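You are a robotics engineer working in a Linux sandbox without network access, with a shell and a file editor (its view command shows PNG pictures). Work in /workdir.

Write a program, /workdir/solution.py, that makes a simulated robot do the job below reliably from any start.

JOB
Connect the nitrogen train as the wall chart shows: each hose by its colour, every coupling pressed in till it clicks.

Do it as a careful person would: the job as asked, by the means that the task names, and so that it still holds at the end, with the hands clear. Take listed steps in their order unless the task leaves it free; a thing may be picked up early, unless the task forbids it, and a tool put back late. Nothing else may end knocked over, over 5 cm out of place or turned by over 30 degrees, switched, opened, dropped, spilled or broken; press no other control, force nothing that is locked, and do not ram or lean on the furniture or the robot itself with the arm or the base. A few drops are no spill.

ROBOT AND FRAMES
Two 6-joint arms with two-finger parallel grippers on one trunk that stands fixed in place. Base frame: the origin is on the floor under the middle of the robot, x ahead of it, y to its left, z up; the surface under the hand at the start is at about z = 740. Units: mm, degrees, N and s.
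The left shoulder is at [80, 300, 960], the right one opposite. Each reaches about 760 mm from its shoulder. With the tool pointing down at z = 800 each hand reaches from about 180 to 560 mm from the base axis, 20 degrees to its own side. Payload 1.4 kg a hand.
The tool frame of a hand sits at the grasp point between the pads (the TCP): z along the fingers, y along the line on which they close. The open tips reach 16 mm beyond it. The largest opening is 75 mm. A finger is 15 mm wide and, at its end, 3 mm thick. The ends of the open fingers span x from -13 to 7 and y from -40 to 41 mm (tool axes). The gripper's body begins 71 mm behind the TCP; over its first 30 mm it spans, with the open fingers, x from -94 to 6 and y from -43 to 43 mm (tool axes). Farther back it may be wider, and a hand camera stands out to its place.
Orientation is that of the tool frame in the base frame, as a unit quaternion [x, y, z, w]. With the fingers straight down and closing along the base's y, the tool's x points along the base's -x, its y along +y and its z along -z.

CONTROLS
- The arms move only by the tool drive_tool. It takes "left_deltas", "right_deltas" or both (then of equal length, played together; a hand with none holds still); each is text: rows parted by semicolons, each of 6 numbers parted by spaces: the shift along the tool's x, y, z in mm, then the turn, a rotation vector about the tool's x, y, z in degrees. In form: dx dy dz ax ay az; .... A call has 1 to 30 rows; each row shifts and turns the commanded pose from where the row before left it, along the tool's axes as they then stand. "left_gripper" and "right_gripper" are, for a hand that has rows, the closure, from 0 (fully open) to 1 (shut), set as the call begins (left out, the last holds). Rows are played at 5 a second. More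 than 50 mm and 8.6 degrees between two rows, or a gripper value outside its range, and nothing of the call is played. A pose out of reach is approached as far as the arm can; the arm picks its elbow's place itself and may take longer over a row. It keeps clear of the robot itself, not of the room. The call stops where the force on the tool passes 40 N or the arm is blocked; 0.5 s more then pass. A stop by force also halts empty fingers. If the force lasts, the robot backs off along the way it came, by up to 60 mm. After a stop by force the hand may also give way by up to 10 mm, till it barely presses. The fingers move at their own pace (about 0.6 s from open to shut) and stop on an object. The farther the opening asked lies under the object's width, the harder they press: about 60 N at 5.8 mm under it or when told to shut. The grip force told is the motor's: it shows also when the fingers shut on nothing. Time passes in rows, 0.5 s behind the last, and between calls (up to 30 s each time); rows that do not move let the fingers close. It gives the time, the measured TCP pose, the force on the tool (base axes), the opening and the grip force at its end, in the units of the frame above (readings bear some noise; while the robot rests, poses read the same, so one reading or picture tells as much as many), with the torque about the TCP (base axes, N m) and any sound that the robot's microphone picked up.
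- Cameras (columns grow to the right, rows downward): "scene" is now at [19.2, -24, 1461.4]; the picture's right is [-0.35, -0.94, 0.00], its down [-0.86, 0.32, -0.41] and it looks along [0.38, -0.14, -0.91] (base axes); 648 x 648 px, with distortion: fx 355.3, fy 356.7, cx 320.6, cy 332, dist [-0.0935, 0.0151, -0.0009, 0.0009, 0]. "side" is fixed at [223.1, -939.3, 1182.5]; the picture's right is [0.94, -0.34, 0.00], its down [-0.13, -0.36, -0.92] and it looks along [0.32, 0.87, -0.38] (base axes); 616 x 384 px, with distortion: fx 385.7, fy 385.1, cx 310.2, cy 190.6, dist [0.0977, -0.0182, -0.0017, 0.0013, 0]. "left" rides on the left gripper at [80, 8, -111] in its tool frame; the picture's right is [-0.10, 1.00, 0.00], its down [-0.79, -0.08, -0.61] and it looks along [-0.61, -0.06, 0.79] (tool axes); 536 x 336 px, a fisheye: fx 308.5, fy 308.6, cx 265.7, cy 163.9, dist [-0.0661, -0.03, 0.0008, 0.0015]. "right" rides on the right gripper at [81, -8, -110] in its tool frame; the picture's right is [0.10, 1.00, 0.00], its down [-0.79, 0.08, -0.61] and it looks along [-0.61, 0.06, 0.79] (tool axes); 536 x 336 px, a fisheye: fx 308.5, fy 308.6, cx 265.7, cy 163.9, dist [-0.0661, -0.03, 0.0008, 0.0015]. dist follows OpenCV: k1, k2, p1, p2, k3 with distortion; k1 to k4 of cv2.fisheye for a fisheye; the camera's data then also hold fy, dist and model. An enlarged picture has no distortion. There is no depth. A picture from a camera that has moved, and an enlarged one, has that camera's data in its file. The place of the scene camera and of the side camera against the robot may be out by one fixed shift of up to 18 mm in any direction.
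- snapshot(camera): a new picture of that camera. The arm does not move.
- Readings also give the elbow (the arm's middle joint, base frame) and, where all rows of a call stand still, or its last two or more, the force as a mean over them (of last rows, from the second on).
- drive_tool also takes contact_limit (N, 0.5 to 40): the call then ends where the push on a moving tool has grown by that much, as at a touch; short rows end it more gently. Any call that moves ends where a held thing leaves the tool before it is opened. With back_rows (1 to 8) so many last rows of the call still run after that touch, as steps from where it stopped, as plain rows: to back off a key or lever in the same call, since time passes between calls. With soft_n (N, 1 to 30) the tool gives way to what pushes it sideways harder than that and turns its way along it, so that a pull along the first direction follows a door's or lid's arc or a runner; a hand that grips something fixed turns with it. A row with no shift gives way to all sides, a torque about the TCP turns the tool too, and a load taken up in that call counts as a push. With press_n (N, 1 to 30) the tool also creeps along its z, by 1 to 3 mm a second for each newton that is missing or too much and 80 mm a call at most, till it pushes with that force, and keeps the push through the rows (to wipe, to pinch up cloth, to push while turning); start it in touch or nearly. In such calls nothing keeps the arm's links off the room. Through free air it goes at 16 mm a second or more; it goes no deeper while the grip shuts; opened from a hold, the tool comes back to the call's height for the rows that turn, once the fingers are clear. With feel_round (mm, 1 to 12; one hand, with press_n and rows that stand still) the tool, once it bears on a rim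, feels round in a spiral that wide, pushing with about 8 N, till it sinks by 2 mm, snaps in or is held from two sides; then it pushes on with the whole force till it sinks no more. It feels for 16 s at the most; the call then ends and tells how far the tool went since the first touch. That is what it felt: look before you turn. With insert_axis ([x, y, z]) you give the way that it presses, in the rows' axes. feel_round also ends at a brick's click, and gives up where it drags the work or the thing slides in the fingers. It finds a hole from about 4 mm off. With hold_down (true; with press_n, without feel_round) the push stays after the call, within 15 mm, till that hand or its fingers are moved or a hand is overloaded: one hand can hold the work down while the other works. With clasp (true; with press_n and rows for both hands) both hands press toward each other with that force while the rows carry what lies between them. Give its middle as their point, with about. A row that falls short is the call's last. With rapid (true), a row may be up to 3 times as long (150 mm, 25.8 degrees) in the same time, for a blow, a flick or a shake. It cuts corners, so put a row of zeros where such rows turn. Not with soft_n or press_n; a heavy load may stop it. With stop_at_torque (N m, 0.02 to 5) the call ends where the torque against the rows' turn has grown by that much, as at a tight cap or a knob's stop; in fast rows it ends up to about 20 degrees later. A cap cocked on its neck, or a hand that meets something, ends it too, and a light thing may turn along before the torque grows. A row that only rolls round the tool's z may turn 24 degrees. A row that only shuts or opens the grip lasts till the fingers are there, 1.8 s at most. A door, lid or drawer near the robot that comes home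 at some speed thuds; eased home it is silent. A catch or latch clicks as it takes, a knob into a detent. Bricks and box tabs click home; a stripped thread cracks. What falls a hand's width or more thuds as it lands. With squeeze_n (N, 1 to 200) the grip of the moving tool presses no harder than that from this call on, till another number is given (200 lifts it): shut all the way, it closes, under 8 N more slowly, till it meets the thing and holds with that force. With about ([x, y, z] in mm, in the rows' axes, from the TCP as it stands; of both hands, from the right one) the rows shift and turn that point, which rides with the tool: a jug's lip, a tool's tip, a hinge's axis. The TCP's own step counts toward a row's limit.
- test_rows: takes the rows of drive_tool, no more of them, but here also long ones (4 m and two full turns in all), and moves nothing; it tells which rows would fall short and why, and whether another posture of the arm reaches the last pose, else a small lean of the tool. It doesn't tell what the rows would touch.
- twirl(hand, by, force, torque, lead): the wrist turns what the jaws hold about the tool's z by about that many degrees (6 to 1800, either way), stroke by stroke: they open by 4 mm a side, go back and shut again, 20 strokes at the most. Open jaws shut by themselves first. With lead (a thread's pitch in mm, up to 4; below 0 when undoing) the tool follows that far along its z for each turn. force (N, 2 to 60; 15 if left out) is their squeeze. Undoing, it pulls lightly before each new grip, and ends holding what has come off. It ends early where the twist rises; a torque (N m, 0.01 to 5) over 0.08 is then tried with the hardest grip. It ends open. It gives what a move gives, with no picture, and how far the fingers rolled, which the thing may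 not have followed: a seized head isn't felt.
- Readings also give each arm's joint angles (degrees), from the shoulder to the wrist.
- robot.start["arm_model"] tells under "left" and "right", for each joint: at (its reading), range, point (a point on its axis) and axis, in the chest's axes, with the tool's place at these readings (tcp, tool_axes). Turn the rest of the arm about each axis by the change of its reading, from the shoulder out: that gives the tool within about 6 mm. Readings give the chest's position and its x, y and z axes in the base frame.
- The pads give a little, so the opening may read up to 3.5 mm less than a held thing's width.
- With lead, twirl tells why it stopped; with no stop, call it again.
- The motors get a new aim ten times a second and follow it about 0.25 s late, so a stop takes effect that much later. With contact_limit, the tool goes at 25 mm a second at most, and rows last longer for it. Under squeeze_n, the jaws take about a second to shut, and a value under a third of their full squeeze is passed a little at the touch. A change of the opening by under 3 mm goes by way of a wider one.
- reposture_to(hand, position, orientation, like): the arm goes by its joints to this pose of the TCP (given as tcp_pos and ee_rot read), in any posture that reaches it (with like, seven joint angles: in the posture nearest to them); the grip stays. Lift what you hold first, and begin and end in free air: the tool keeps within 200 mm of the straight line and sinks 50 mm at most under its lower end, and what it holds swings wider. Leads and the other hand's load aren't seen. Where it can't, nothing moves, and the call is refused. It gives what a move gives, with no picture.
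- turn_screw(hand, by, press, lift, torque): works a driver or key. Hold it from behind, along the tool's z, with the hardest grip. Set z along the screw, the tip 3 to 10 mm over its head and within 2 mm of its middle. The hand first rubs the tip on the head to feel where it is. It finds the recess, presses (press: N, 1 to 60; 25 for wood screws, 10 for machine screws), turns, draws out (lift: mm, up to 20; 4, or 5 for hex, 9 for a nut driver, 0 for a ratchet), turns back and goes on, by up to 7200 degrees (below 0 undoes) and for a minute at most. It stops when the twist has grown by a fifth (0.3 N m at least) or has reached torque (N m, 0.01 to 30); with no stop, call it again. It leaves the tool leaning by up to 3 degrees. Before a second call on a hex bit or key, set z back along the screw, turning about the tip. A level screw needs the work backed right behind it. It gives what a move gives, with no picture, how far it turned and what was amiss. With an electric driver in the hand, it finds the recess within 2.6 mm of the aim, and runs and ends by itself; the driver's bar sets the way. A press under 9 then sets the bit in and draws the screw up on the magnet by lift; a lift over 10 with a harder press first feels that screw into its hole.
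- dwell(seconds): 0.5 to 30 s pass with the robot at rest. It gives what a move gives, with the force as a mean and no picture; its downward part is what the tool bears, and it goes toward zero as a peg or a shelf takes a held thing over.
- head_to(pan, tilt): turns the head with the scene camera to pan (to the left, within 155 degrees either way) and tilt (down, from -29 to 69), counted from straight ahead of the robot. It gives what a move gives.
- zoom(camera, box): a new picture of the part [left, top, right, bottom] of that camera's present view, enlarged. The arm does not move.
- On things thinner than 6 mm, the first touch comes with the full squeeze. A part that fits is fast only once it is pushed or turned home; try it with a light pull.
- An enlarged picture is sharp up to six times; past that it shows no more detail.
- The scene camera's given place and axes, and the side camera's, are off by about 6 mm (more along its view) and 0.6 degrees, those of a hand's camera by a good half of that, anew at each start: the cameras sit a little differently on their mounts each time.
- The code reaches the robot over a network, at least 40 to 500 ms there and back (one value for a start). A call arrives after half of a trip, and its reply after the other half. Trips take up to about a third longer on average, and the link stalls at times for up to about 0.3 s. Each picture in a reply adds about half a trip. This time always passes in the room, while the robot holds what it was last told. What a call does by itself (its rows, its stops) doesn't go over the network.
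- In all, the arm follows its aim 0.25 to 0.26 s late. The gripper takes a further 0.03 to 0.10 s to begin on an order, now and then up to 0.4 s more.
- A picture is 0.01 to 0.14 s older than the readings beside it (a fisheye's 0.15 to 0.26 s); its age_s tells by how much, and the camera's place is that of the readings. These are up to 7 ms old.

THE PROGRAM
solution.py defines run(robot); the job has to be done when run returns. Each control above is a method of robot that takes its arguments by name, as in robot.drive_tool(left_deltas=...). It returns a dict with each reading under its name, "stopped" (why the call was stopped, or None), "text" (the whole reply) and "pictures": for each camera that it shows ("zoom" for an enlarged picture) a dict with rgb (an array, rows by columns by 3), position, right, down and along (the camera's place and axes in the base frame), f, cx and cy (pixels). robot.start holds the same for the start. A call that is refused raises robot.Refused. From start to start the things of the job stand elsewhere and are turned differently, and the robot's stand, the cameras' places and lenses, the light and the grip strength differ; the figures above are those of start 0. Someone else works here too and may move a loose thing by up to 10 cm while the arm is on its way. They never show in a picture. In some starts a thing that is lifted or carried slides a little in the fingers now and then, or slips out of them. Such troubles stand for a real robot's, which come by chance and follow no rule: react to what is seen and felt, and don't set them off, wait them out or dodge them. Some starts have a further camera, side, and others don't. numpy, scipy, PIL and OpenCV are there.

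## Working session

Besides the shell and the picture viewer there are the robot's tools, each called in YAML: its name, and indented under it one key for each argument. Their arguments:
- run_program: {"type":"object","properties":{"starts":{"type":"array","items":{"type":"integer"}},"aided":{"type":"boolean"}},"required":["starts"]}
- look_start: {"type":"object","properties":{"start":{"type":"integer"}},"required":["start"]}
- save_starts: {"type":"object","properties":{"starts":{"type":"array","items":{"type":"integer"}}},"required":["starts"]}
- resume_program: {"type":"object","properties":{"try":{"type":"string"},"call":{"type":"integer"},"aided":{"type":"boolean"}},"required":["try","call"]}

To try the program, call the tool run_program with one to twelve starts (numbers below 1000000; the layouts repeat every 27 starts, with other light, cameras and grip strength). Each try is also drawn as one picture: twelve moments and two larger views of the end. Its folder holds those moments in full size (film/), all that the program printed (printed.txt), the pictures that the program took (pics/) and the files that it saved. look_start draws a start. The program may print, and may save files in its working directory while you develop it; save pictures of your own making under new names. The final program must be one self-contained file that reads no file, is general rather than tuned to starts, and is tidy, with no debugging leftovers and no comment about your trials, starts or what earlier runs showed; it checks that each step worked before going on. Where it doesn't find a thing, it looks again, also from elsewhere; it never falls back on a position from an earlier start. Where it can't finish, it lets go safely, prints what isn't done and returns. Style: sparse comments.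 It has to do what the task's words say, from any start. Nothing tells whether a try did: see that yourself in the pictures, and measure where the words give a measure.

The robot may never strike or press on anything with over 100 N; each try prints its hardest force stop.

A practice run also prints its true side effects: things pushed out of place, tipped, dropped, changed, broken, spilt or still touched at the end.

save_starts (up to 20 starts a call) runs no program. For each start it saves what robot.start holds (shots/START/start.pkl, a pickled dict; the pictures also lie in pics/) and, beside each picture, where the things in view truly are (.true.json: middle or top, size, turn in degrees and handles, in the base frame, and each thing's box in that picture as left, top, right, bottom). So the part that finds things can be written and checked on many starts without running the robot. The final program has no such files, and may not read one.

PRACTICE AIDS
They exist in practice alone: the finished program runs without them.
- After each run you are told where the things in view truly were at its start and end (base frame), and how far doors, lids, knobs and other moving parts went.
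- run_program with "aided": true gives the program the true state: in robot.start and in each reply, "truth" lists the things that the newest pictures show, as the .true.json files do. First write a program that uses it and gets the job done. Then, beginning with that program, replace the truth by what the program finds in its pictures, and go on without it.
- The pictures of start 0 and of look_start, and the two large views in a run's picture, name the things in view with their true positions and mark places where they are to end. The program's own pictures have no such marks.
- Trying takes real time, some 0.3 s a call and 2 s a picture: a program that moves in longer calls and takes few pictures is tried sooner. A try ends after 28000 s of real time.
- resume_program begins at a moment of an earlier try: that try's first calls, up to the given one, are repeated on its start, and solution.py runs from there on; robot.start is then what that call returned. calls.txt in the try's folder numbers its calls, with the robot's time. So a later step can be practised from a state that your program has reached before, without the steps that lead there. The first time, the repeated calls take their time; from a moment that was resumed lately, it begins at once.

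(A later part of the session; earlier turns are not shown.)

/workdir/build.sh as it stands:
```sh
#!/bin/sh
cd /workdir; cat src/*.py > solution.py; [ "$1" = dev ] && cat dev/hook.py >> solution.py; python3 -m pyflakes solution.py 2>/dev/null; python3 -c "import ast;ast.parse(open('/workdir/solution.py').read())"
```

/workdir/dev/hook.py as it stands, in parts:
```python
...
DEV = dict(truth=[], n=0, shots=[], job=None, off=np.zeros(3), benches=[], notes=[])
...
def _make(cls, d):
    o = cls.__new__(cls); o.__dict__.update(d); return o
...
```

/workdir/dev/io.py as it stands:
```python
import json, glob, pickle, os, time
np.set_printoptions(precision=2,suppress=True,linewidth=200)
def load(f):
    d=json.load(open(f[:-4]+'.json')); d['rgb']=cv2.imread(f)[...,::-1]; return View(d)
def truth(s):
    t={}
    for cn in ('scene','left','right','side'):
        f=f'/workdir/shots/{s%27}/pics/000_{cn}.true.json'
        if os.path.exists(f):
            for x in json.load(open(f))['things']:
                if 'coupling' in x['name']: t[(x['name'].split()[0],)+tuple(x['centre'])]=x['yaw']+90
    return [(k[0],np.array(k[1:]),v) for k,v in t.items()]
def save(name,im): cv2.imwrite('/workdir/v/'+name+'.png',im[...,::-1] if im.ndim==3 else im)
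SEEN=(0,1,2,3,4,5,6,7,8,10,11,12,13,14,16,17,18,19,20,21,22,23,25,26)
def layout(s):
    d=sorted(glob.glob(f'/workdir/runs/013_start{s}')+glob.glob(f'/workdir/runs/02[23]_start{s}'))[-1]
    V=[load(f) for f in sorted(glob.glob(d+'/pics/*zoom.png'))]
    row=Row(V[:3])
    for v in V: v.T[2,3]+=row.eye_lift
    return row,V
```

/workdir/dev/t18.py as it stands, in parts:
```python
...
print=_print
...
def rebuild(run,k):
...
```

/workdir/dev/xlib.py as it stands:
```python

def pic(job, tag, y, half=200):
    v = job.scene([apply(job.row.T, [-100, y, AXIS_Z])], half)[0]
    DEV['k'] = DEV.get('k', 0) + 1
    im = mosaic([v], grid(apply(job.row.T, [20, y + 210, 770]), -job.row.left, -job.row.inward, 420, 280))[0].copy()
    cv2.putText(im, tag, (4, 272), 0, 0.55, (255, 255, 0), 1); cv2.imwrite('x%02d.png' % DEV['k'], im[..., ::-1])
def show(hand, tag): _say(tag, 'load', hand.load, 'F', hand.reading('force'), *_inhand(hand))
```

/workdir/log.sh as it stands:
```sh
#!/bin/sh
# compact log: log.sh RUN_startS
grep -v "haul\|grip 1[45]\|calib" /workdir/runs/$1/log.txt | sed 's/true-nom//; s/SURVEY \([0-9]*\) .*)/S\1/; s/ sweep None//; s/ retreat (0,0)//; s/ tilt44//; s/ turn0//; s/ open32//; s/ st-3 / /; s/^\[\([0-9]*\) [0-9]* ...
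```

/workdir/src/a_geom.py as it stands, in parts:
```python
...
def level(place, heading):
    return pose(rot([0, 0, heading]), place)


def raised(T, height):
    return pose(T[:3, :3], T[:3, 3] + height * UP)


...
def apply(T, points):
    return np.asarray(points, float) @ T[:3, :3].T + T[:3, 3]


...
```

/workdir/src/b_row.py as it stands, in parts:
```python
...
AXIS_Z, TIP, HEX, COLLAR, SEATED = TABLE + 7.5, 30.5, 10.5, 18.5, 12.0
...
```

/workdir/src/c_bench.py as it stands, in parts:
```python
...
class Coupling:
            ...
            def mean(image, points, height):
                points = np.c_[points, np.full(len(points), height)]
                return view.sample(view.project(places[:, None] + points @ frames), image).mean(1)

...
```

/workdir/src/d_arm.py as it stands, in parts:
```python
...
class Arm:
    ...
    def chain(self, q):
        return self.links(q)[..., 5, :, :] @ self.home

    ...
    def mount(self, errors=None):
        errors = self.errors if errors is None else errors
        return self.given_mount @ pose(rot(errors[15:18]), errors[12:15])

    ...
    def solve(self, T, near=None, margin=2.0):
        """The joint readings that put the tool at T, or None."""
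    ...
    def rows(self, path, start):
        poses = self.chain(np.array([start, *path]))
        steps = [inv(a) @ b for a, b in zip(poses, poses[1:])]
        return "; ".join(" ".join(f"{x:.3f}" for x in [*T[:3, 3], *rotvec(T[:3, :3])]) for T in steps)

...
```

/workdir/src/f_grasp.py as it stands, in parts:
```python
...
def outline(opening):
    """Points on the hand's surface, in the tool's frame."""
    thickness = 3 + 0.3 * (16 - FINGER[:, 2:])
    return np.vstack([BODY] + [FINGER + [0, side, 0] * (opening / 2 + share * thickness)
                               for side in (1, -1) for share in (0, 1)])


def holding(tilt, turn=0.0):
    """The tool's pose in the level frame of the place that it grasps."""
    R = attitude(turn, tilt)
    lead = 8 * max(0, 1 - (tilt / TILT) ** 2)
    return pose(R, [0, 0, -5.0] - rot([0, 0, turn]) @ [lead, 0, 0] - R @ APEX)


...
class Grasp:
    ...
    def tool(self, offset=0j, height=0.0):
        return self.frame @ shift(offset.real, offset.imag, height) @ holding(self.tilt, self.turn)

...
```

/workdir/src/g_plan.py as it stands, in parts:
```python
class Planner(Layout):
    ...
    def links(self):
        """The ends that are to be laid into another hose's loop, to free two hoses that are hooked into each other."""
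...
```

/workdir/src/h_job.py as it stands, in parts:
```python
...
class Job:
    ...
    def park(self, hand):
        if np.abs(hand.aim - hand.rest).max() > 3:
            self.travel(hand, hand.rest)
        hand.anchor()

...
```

View /workdir/v/a.png

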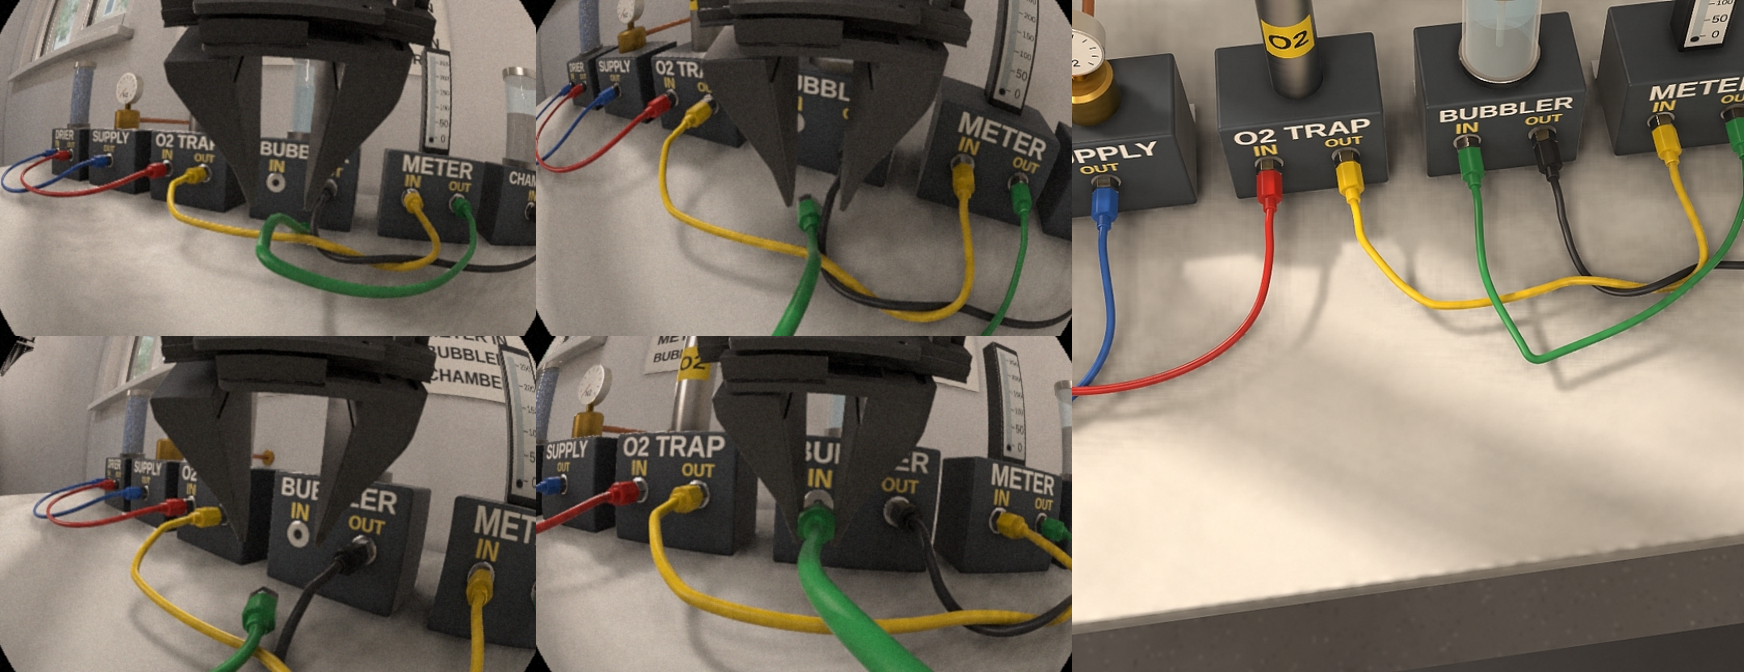

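```bash
cd /workdir && for s in 39 44 45 49 50; do echo == $s $(grep -a "PLUG\|LAY\|PRESS" runs/028_start$s/log.txt | awk '{printf "%s%s%s ", substr($3,1,2), ":", substr($5,1,3)}'); done; ./log.sh 028_start44 130 | grep -v "SNAP\|probe" | sed 's/\(S[0-9]*\) .*/\1/' | grep -v "^[0-9]* S[0-9]*$" | tail -28; grep -a -B3 -A1 " ! " runs/028_start49/log.txt | cut -c1-170; sed -i 's/ims=\[\(.*\)\]$/ims=[\1]/' sheet.py; cat sheet.py
```

```text
== 39 PL:red PL:red PL:gre PL:blu PL:blu PL:gre PL:gre PL:yel PL:yel PL:bla PL:bla
== 44 LA:yel PL:blu PL:blu PL:blu LA:red LA:gre PL:bla PL:bla PL:red PL:red LA:gre PL:yel PL:yel LA:gre PL:gre PL:gre PL:gre PL:gre
== 45 LA:yel LA:blu LA:blu PL:red PL:red PL:gre PL:gre PL:yel PL:yel LA:bla LA:blu PL:bla LA:bla LA:bla PL:bla PL:bla PL:blu PL:blu
== 49 LA:bla LA:gre PL:yel PL:yel PL:yel LA:blu PL:gre PL:gre PL:bla PL:bla PL:red PL:red LA:blu PL:blu PL:blu
== 50 LA:gre PL:yel PL:yel PL:blu PL:blu PL:red PL:red PL:bla PL:bla PL:gre PL:gre
149 LAY left red(68,-34,-4) cost-5 route 4
170 LAY right green(139,-350,54) st-26 open22 cost8 route 4
177    grip 7.8 miss [-2.1 -1.3  0.4]  [ 0.9 -0.5 -0.8] yaw 1 pitch -1
178   ! None stopped in row 5 (right hand): the held thing left the tool; the commanded pose is now the measured one []
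the right arm: stopped in row 5 (right hand): the held thing left the tool; the commanded pose is now the measured one; trying aga
186 PLUG right black(172,-641,28) cost-7 9 False route 4
218 PLUG right black(150,-558,70) cost-5 6 True route 4
243 PLUG left red(65,14,14) st-6 cost26 sweep (-16,0) retreat (-40,0) 1 False route 4
336 PLUG left red(47,-91,-12) cost-4 3 True route 6
368 LAY right green(138,-352,52) open25 cost6 route 4
385 PLUG right yellow(66,-453,-26) cost1 sweep (0,0) 7 False route 6
388    seen 0.82 [-4.2  0.7  7. ]
401    settle 5 [4.1 0.9 2.8] load [-0.1  1.   0.2  2.  -2.7  0.2]
447 PLUG right yellow(48,-380,34) cost-2 4 True route 4
474 LAY right green(103,-387,50) st-26 open15 cost13 route 4
482    grip 7.5 miss [-0.1 -1.2  1.1]  [-1.7 -0.9  0.4] yaw -7 pitch 5
492 PLUG right green(120,-366,6) cost2 sweep (0,0) 5 False route 4
539 PLUG right green(108,-459,-22) cost10 sweep (-8,0) retreat (-27,0) 8 True route 6
542    seen 0.54 [3.9 3.7 1.5]
the green coupling did not click; trying again
666 PLUG right green(104,-464,-42) cost21 sweep (-16,0) retreat (-35,0) 8 True route 6
682    settle 5 [ 0.6 -0.3  2.6] load [ 0.2  0.6 -0.6 -3.4 -2.1  1. ]
683    grip 0.0 miss [ 0.6 -0.3  2.6]  [ 4.6 33.6 -3. ] yaw 10 pitch 4
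the fingers missed the green coupling; trying again
690 PLUG right green(83,-453,-30) st-6 cost26 sweep (-24,0) retreat (-43,0) 8 True route 6
739 SURVEY 19  1:12.5 3:11.5 4:12.5 7:11.5 5:11.5 8:12.0 0:11.5 2:11.5 6:12.0 9:12.5 
Done: every coupling has clicked into the port that the chart names.
739 clicked 10 setbacks {'yellow': 0.5, 'blue': 1, 'red': 0.5, 'green': 4.0} steps 18 real 2635
[131 193s]    probe 7 -0.6,1.2 -> -0.6,0.0 3N:1.4 12N:5.7 21N:10.1 24N:11.6 pull 0.2 true-nom [3.7 0.9 2.3] yaw -4 pitch 6 SNAP
[137 202s] SURVEY 6 red(65,-52,31) red(39,-94,31) gre(124,-387,-9) gre(152,-441,-13) blu(99,-151,17) blu(86,-199,17) bla(138,-467,11) bla(135,-591,-25) 4:12.5 7:12.0 
[150 202s] LAY right blue(99,-151,17) st-100 tilt44 turn20 open22 cost56 sweep None retreat (0,0) route 4
[160 223s]   ! None stopped in row 1 (right hand): the force on the tool passed its limit at 40 N (the readings are from after the stop) (hand on the robot's body); the c
the right arm: stopped in row 1 (right hand): the force on the tool passed its limit at 40 N (the readings are from after the stop) (hand on the robot's body); the comman
[162 225s]   ! None None ["row 1 (row 1: the arm would meet the robot's body; short by 15.0 mm and 1.0 degrees)"]
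[167 233s] SURVEY 7 red(65,-52,31) red(39,-94,31) gre(124,-387,-9) gre(152,-441,-13) blu(99,-151,17) blu(86,-199,17) bla(138,-467,11) bla(135,-591,-25) 4:12.5 7:12.0 
import sys,glob,cv2,numpy as np
run=sys.argv[1]; fs=sorted(glob.glob(f'/workdir/runs/{run}/bench*.jpg'))
if len(sys.argv)>2: fs=[f for f in fs if int(sys.argv[2])<=int(f[-6:-4])<=int(sys.argv[3])]
k=0.68 if len(fs)>6 else 1.0; n=3 if len(fs)>6 else 2
ims=[cv2.resize(cv2.imread(f)[:,110:-110],None,fx=k,fy=k,interpolation=cv2.INTER_AREA) for f in fs]; ims+=[ims[0]*0]*(-len(ims)%n)
cv2.imwrite('/workdir/v/s.png',np.vstack([np.hstack(ims[i:i+n]) for i in range(0,len(ims),n)]))
```

```bash
cd /workdir && grep -a -A12 "^\[36[78] " runs/028_start47/log.txt | cut -c1-220 | head -8; grep -a "probe 8" runs/028_start44/log.txt | sed 's/true-nom//' | cut -c1-130; python3 - <<'EOF'
import cv2,numpy as np
L=[('44',k) for k in (1,11,12,13,14,15,16,17,18)]+[('47',k) for k in (8,10,12,13,15,17)]+[('49',k) for k in (1,6,7)]
ims=[cv2.resize(cv2.imread(f'runs/028_start{s}/bench{k:02d}.jpg')[:,110:-110],None,fx=.68,fy=.68,interpolation=cv2.INTER_AREA) for s,k in L]
cv2.imwrite('v/s.png',np.vstack([np.hstack(ims[i:i+3]) for i in range(0,len(ims),3)]))
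EOF
```

```text
[367 550s] SURVEY 13 gre(64,-317,29|0.00) gre(81,-317,50|0.80) 1:12.0 3:11.5 4:12.0 7:11.5 0:11.0 2:11.5 6:12.5 9:12.0 
[368 550s] LAY right green(64,-317,29) st-100 tilt44 turn0 open22 cost45 sweep (-8,0) retreat (-15,0) route 4
[376 570s]   ! None stopped in row 1 (right hand): the force on the tool passed its limit at 40 N (the readings are from after the stop); the commanded pose is now the measured one []
the right arm: stopped in row 1 (right hand): the force on the tool passed its limit at 40 N (the readings are from after the stop); the commanded pose is now the measured one; trying again
[383 578s] SURVEY 14 gre(65,-319,26|0.00) gre(82,-317,50|0.80) 1:12.0 3:11.5 4:12.0 7:11.5 0:11.0 2:11.5 6:12.5 9:12.0 
[383 578s] LAY right green(65,-319,26) st-45 tilt44 turn-20 open22 cost46 sweep None retreat (0,0) route 4
[393 600s]    grip 5.1 miss [0.7 0.5 1.8] true-nom [ 3.6 -1.2  0.8] yaw 180 pitch 2
[396 605s]    haul [2.4 7.1 8.5] true-nom [ 4.8 -9.4  0.3] yaw 176 pitch -2
[568 795s]    probe 8 -1.5,1.2 -> -2.7,10.5 3N:12.8 12N:13.2 0N:11.4 pull 0.4  [-9.4  1.3 18.7] yaw -1 pitch -14 
[576 806s]    probe 8 -1.0,-2.5 -> -0.7,5.6 3N:12.4 12N:13.1 0N:11.4 pull 0.4  [-9.5 -0.6 17.5] yaw -1 pitch -19 
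[584 818s]    probe 8 -1.3,-4.8 -> -0.8,3.7 3N:12.4 12N:13.0 0N:11.1 pull 0.5  [-9.9 -0.1 17.6] yaw -1 pitch -19 
[592 828s]    probe 8 -1.6,-6.5 -> -2.0,2.4 3N:12.4 12N:13.0 0N:11.1 pull 1.0  [-9.7 -0.1 17.9] yaw -1 pitch -18 
[600 839s]    probe 8 -1.4,-8.4 -> -2.4,-0.8 3N:12.2 12N:12.8 0N:11.3 pull 0.8  [-9.5  0.9 18.4] yaw -1 pitch -18 
[608 850s]    probe 8 1.0,-7.4 -> 3.2,1.6 3N:12.6 12N:13.3 0N:11.1 pull 1.4  [-9.4 -0.  18.3] yaw -0 pitch -18 
[616 862s]    probe 8 -0.1,-8.9 -> 0.5,-1.3 3N:12.6 12N:13.2 0N:11.1 pull 0.3  [-9.2  1.9 17.6] yaw 0 pitch -20 
[624 873s]    probe 8 -5.5,-6.2 -> -4.9,2.4 3N:12.7 12N:13.2 0N:11.4 pull 0.9  [-9.7 -0.2 18.4] yaw -0 pitch -20 
[632 884s]    probe 8 -3.1,-12.0 -> -2.7,-3.7 3N:12.5 12N:13.3 0N:11.2 pull 0.9  [-10.3   0.3  18.1] yaw -0 pitch -19 
[640 895s]    probe 8 0.0,-7.0 -> 1.2,3.6 3N:12.7 12N:13.3 0N:11.1 pull 0.2  [-9.7 -0.2 17.9] yaw -0 pitch -20 
[648 906s]    probe 8 -6.3,-10.0 -> -6.7,-1.1 3N:12.6 12N:13.1 0N:11.3 pull 0.7  [-9.7  0.4 17.9] yaw -0 pitch -20 
[656 918s]    probe 8 -4.3,-3.4 -> -4.2,6.0 3N:12.6 12N:13.5 0N:11.4 pull 0.6  [-9.8 -0.7 18.2] yaw -0 pitch -21 
[724 1011s]    probe 8 -1.5,1.2 -> -3.0,-4.9 3N:-5.6 12N:-4.5 0N:-7.7 pull 0.5  [ 7.6  2.1 -0.1] yaw -1 pitch 2 
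[732 1023s]    probe 8 -0.9,3.6 -> -1.0,1.7 3N:0.7 12N:4.0 21N:7.0 pull 0.5  [ 7.1 -0.5 -1.1] yaw -0 pitch -2 SNAP
```

View /workdir/v/s.png

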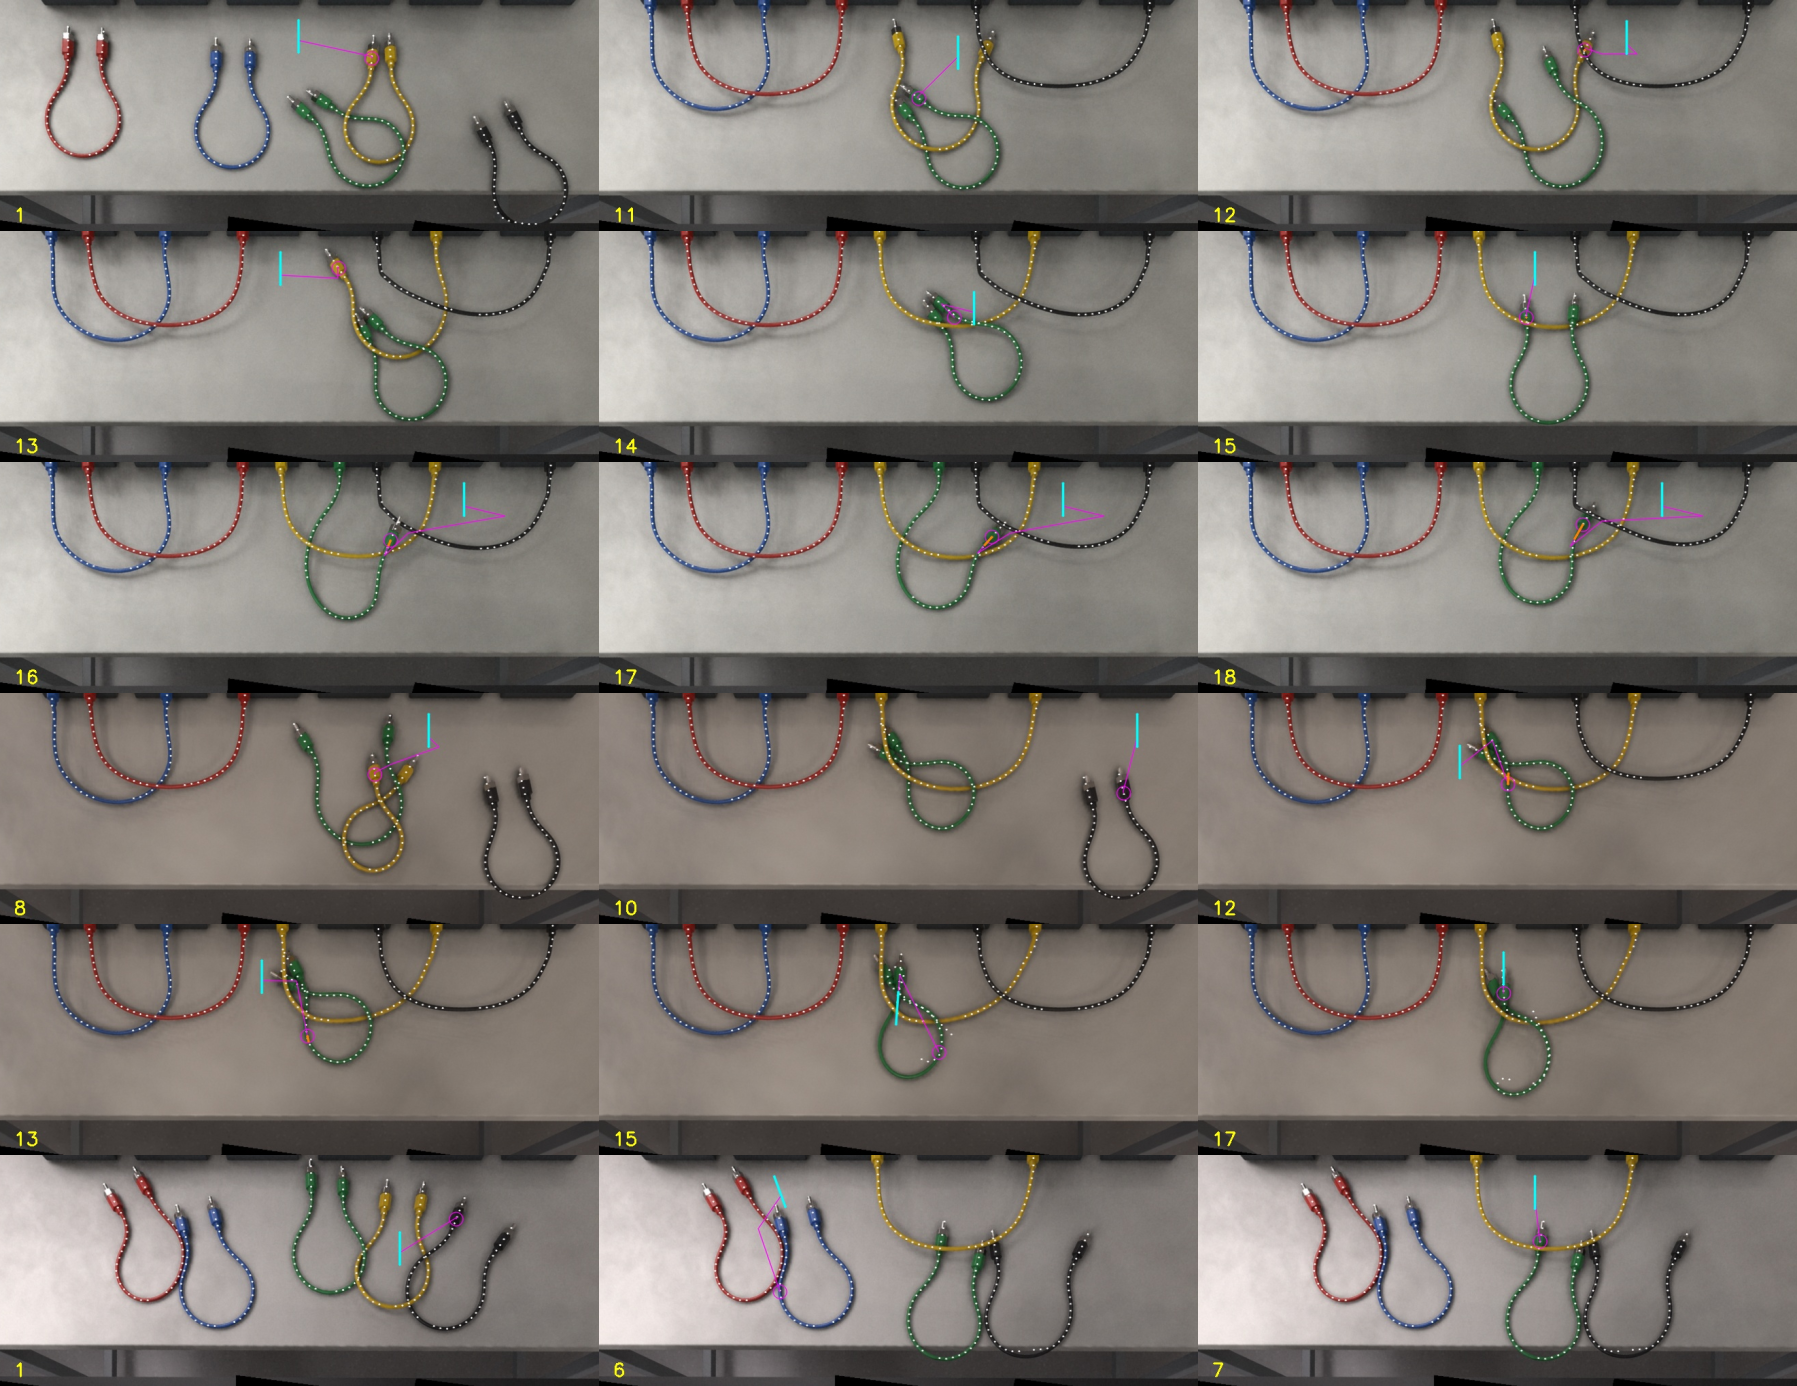

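```bash
cd /workdir && sed -n '138,162p' runs/028_start49/calls.txt | cut -c1-110 | tr '\n' ';'; echo; sed -n '369,377p' runs/028_start47/calls.txt | cut -c1-110| tr '\n' ';'; cat > dev/t24.py <<'EOF'
import sys; A=sys.argv[1:]; sys.argv=sys.argv[:1]
exec(open('/workdir/dev/t18.py').read())
_say=lambda *a:None
job,p=rebuild('028_start49',6); p.dearest=150
print([(round(l[0]),l[1].colour,l[3].colour) for l in p.links()],{k:v for k,v in p.over.items() if v})
S=pickle.load(open('/workdir/runs/028_start49/states.pkl','rb'))
for n in range(150,162):
    h=_make(Hand,S[n]['hands'][1]); T=h.tool(h.aim); print(n,h.aim,T[:3,3],(T@h.mount())[:3,3])
print([(c,v) for c,v in h.verdicts])
print(h.points, h.range.T)
EOF
python3 dev/t24.py
```

```text
138 204.3 s test_rows;139 204.6 s test_rows;140 204.8 s test_rows;141 205.0 s test_rows;142 205.3 s test_rows;143 205.7 s test_rows;144 206.1 s test_rows;145 206.3 s test_rows;146 206.5 s test_rows;147 206.8 s test_rows;148 207.0 s test_rows;149 207.2 s test_rows;150 207.5 s test_rows;151 214.3 s drive_tool;152 214.5 s snapshot;153 214.9 s zoom;154 216.9 s drive_tool;155 217.8 s drive_tool;156 218.8 s drive_tool;157 219.7 s drive_tool;158 220.6 s drive_tool;159 221.8 s drive_tool;160 222.8 s drive_tool;161 224.2 s drive_tool;162 225.1 s drive_tool;
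369 561.2 s drive_tool;370 561.5 s snapshot;371 563.0 s drive_tool;372 565.2 s drive_tool;373 566.7 s drive_tool;374 567.6 s drive_tool;375 569.0 s drive_tool;376 570.1 s drive_tool;377 571.6 s drive_tool;[] {('yellow', 'green'): [np.int64(43), np.int64(47)], ('yellow', 'black'): [np.int64(51)]}
150 [-47.28  -5.81  99.45  80.6   89.71  -0.34] [ 216.38 -476.9  1028.77] [ 148.84 -422.45 1124.25]
151 [ 68.83  48.98  81.56  14.59 119.78  34.58] [310.03 187.36 811.52] [199.46 125.06 834.62]
152 [ 68.83  48.98  81.56  14.59 119.78  34.58] [310.16 188.05 811.54] [199.71 125.48 834.54]
153 [ 68.83  48.98  81.56  14.59 119.78  34.58] [310.16 188.05 811.54] [199.71 125.48 834.54]
154 [ 68.19  55.18  83.91   6.48 120.73  35.61] [315.89 180.26 756.6 ] [203.3  121.47 779.17]
155 [ 68.57  55.55  81.85   9.9  120.57  31.37] [313.16 178.47 758.04] [204.15 114.71 784.39]
156 [ 68.87  48.42  96.86  -5.32 120.98  29.43] [306.43 163.65 771.66] [197.8   95.34 784.87]
157 [ 69.06  53.73  87.57   3.48 121.72  28.47] [310.35 171.58 756.71] [202.43 104.17 777.98]
158 [ 69.49  54.79  85.05   5.86 122.86  26.93] [311.02 173.96 757.37] [203.73 105.81 779.42]
159 [ 66.98  47.07 100.3   -9.99 115.55  25.22] [310.61 159.84 771.43] [207.99  82.88 785.17]
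160 [ 68.65  39.01  92.76   6.42 104.87  27.01] [274.38 194.06 845.95] [185.84 103.09 868.93]
161 [ 68.65  39.01  92.76   6.42 104.87  27.01] [274.38 194.06 845.95] [185.84 103.09 868.93]
[(array([229.92, 779.06]), True), (array([206.22, 778.99]), True), (array([179.51, 778.31]), False), (array([194.78, 778.31]), True)]
[[  60.2 -300.1  919. ]
 [  80.2 -300.   959.9]
 [ 198.8 -299.4 1195.8]
 [ 440.8 -298.3 1124.6]
 [ 480.3 -298.2 1050.6]
 [ 440.8 -298.7 1015.3]] [[-148.  -88.    2.  -88.    2. -118.]
 [ 173.  118.  175.   88.  178.  118.]]
```

View /workdir/runs/028_start49/film/05_242s.png

```text
The path /workdir/runs/028_start49/film/05_242s.png does not exist. Please provide a valid path.
```

```bash
cd /workdir && cat x.sh; cat > dev/x9.py <<'EOF'
def run(robot):
    job = DEV['job'] = Job(robot); h = job.hands[1]
    for k in job.hands: job.park(k)
    def ok(T):
        path = [h.solve(raised(T, z), margin=0) for z in (120, 50, 0)]
        if any(q is None for q in path): return None
        t = job.link("test_rows", right_deltas=h.rows(path, h.aim))["text"]
        return "fall short" not in t
    def scan(f, lo, hi):
        if not ok(f(hi)): return None
        while abs(hi - lo) > 2.6:
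            m = (lo + hi) / 2
            if ok(f(m)): hi = m
            else: lo = m
        return hi
    for tilt, yaw, y, z in ((44,0,-150,0),(44,30,-150,0),(44,-30,-150,0),(44,60,-150,0),(44,-60,-150,0),(44,0,-150,15),(44,0,-150,30),(44,0,-150,60),(30,0,-150,0),(15,0,-150,0),(0,0,-150,0),(44,0,-400,0),(44,0,0,0),(44,0,100,0),(44,0,180,0),(44,-40,100,0),(44,40,100,0),(44,40,180,0),(0,0,100,0)):
        f = lambda x: level([x, y, AXIS_Z + z], yaw) @ holding(tilt)
        x = scan(f, 150, 450)
        if x is None: print(tilt, yaw, y, z, None); continue
        P = apply(f(x), outline(30)); q = h.solve(f(x), margin=0)
        print(tilt, yaw, y, z, 'x %.0f' % x, 'why', ok(f(x - 3)), 'cam', (f(x) @ h.mount())[:3, 3], 'minx', [round(P[P[:, 2] < k, 0].min(initial=999)) for k in (770, 785, 800, 830)], 'q', q)
EOF
./x.sh x9
```

```text
#!/bin/sh
cd /workdir; ./build.sh dev; cat dev/xlib.py dev/$1.py >> solution.py
```

run_program:
  starts: [0]
  aided: true

```text
start 0: the program ran to its end; ended at 31 s after 141 calls; force stops 0; side effects: none; picture: runs/029_start0/film.png
truly, at the start (base frame, mm): blue hose middle [230.0, 51.0, 743.0]; blue coupling middle [332.0, 77.0, 747.0], turned -90.0 degrees; blue coupling middle [332.0, 27.0, 747.0], turned -89.0 degrees; red hose middle [329.0, 166.0, 743.0]; red coupling middle [434.0, 165.0, 747.0], turned -105.0 degrees; red coupling middle [421.0, 116.0, 747.0], turned -105.0 degrees; yellow hose middle [261.0, -318.0, 743.0]; yellow coupling middle [346.0, -256.0, 747.0], turned -68.0 degrees; yellow coupling middle [364.0, -303.0, 747.0], turned -68.0 degrees; green hose middle [301.0, -46.0, 743.0]; green coupling middle [404.0, -68.0, 747.0], turned -116.0 degrees; green coupling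 middle [381.0, -113.0, 747.0], turned -116.0 degrees; black hose middle [287.0, -476.0, 743.0]; black coupling middle [366.0, -407.0, 747.0], turned -63.0 degrees; black coupling middle [389.0, -452.0, 747.0], turned -62.0 degrees
truly, at the end (base frame, mm): blue hose middle [230.0, 51.0, 743.0]; blue coupling middle [332.0, 77.0, 747.0], turned -90.0 degrees; blue coupling middle [332.0, 27.0, 747.0], turned -89.0 degrees; red hose middle [329.0, 166.0, 743.0]; red coupling middle [434.0, 165.0, 747.0], turned -105.0 degrees; red coupling middle [421.0, 116.0, 747.0], turned -105.0 degrees; yellow hose middle [261.0, -318.0, 743.0]; yellow coupling middle [346.0, -256.0, 747.0], turned -68.0 degrees; yellow coupling middle [364.0, -303.0, 747.0], turned -68.0 degrees; green hose middle [301.0, -46.0, 743.0]; green coupling middle [404.0, -68.0, 747.0], turned -116.0 degrees; green coupling middle [381.0, -113.0, 747.0], turned -116.0 degrees; black hose middle [287.0, -476.0, 743.0]; black coupling middle [366.0, -407.0, 747.0], turned -63.0 degrees; black coupling middle [389.0, -452.0, 747.0], turned -62.0 degrees; funnel middle [-60.0, 690.0, 962.0], turned -160.0 degrees
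```

```bash
cd /workdir && ./build.sh; cat runs/029_start0/log.txt
```

```text
44 0 -150 0 x 330 why False cam [ 189.2 -157.8  781.8] minx [187, 166, 166, 166] q [ 39.7  20.2 155.2 -32.  116.4  30.9]
44 30 -150 0 x 309 why False cam [ 190.9 -227.4  781.8] minx [171, 153, 153, 153] q [ 31.5  18.6 164.8 -47.3  91.    1.1]
44 -30 -150 0 x 319 why False cam [192.5 -86.1 781.8] minx [181, 163, 163, 163] q [ 47.2  23.9 140.6   3.4 132.6  72.4]
44 60 -150 0 x 270 why False cam [ 205.6 -276.2  781.8] minx [174, 163, 163, 163] q [ 23.7  14.8 168.3 -41.   65.7 -27.9]
44 -60 -150 0 x 291 why None cam [213.3 -31.5 781.8] minx [195, 184, 184, 184] q [ 50.9  33.5 123.1  42.3 130.5 117.9]
44 0 -150 15 x 330 why False cam [ 189.2 -157.8  796.8] minx [319, 187, 166, 166] q [ 39.7  15.3 154.9 -26.8 116.4  30.9]
44 0 -150 30 x 330 why False cam [ 189.2 -157.8  811.8] minx [999, 319, 187, 166] q [ 39.7  10.7 154.3 -21.6 116.4  30.9]
44 0 -150 60 x 330 why False cam [ 189.2 -157.8  841.8] minx [999, 999, 999, 187] q [ 39.7   2.4 152.1 -11.1 116.4  30.9]
30 0 -150 0 x 323 why False cam [ 191.6 -157.8  814.8] minx [307, 295, 184, 169] q [ 35.3  18.1 145.6  -8.9 106.8  31.5]
15 0 -150 0 x 302 why False cam [ 190.8 -157.8  845.3] minx [289, 285, 281, 178] q [ 32.3  20.9 136.3  10.   97.9  31.4]
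0 0 -150 0 x 173 why False cam [  91.1 -157.8  868.9] minx [165, 165, 165, 165] q [ 43.8  14.8 148.1  17.1  90.   43.8]
44 0 -400 0 x 330 why False cam [ 189.2 -407.8  781.8] minx [187, 166, 166, 166] q [-29.   18.  162.7 -40.8  70.3 -21.7]
44 0 0 0 x 330 why False cam [189.2  -7.8 781.8] minx [187, 166, 166, 166] q [ 59.   34.1 123.4  -4.  126.5  50.1]
44 0 100 0 x 330 why False cam [189.2  92.2 781.8] minx [187, 166, 166, 166] q [ 65.7  47.9  95.   15.4 129.3  57.9]
44 0 180 0 None
44 -40 100 0 None
44 40 100 0 x 291 why False cam [187.4   3.3 781.8] minx [163, 147, 147, 147] q [ 64.7  37.7 120.1 -19.1 106.9  18.3]
44 40 180 0 x 291 why False cam [187.4  83.3 781.8] minx [163, 147, 147, 147] q [ 69.1  48.5  97.6  -6.2 109.7  21.8]
0 0 100 0 None
```

```bash
cd /workdir && cat > dev/t24.py <<'EOF'
import sys; A=sys.argv[1:]; sys.argv=sys.argv[:1]
exec(open('/workdir/dev/t18.py').read())
for d in sorted(glob.glob('/workdir/runs/02[578]_*/states.pkl')):
    S=pickle.load(open(d,'rb')); s=S[max(S)]
    if not s['row'] or 'start35' in d: continue
    x=s['row']['ports'][:,0].mean(); face=460+50*round((x-460)/50)
    print(d[14:25],'row-true %.0f'%(x-face),'shift',[round(h['errors'][6]) for h in s['hands']])
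S=pickle.load(open('/workdir/runs/028_start49/states.pkl','rb'))
h=_make(Hand,S[155]['hands'][1]); print(h.errors, (h.chain(h.aim)@h.given_mount)[:3,3])
EOF
python3 dev/t24.py
```

```text
025_start0/ row-true 5 shift [11, 27]
025_start1/ row-true -5 shift [-13, -2]
025_start3/ row-true 7 shift [9, 11]
025_start6/ row-true -8 shift [-28, 5]
027_start29 row-true -3 shift [9, -2]
027_start31 row-true 10 shift [11, 28]
027_start33 row-true -2 shift [-21, 13]
027_start34 row-true -0 shift [16, -8]
028_start39 row-true 12 shift [18, -3]
028_start40 row-true -17 shift [-5, -12]
028_start44 row-true -8 shift [20, 4]
028_start45 row-true -9 shift [2, -4]
028_start47 row-true -9 shift [12, 2]
028_start49 row-true 2 shift [-7, -6]
028_start50 row-true 8 shift [11, 18]
[-0.51  1.3  -0.49 -1.94 -1.39 -0.73 -6.62 -6.85  4.77 -2.44  1.91 -3.39 -2.29  1.79  8.64 -0.19 -0.03  0.21] [198.81 114.41 782.36]
```

```bash
cd /workdir && cat > dev/t24.py <<'EOF'
import sys; A=sys.argv[1:]; sys.argv=sys.argv[:1]
exec(open('/workdir/dev/t18.py').read())
E=[]
for d in sorted(glob.glob('/workdir/runs/02[578]_*/states.pkl')):
    S=pickle.load(open(d,'rb')); s=S[max(S)]
    if not s['row'] or 'start35' in d: continue
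    x=s['row']['ports'][:,0].mean(); face=460+50*round((x-460)/50)
    for hd in s['hands']:
        h=_make(Hand,hd); h.local=np.zeros(6)
        for y in (50,300):
            T=level([340,h.sign*y,AXIS_Z],0)@holding(44); q=h.solve(T,margin=0); p=[98,0,-126]
            true=apply(T,p)[0]-(x-face)
            E.append([apply(h.chain(q),p)[0]-true, x-face, apply(h.chain(q+h.errors[:6]),p)[0]-true])
E=np.array(E); E=np.c_[E,E[:,:2].mean(1)]
print(E.mean(0),E.std(0),E.max(0),E.min(0))
EOF
python3 dev/t24.py
```

```text
[-0.54 -1.32 -4.31 -0.93] [ 4.69  8.13 11.54  4.89] [11.24 11.69 20.38  9.6 ] [-13.28 -17.45 -26.8  -11.  ]
```

```bash
cd /workdir && wc -l src/*.py && cat build.sh && cat log.sh
```

```text
  141 src/a_geom.py
   88 src/b_row.py
  173 src/c_bench.py
   58 src/c_chart.py
  147 src/c_hose.py
  277 src/d_arm.py
  108 src/e_hand.py
  158 src/f_grasp.py
  234 src/g_plan.py
   76 src/g_plug.py
  253 src/h_job.py
 1713 total
#!/bin/sh
cd /workdir; cat src/*.py > solution.py; [ "$1" = dev ] && cat dev/hook.py >> solution.py; python3 -m pyflakes solution.py 2>/dev/null; python3 -c "import ast;ast.parse(open('/workdir/solution.py').read())"
#!/bin/sh
# compact log: log.sh RUN_startS
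grep -v "haul\|grip 1[45]\|calib" /workdir/runs/$1/log.txt | sed 's/true-nom//; s/SURVEY \([0-9]*\) .*)/S\1/; s/ sweep None//; s/ retreat (0,0)//; s/ tilt44//; s/ turn0//; s/ open32//; s/ st-3 / /; s/^\[\([0-9]*\) [0-9]*s\]/\1/' | cut -c1-${2:-150}
```

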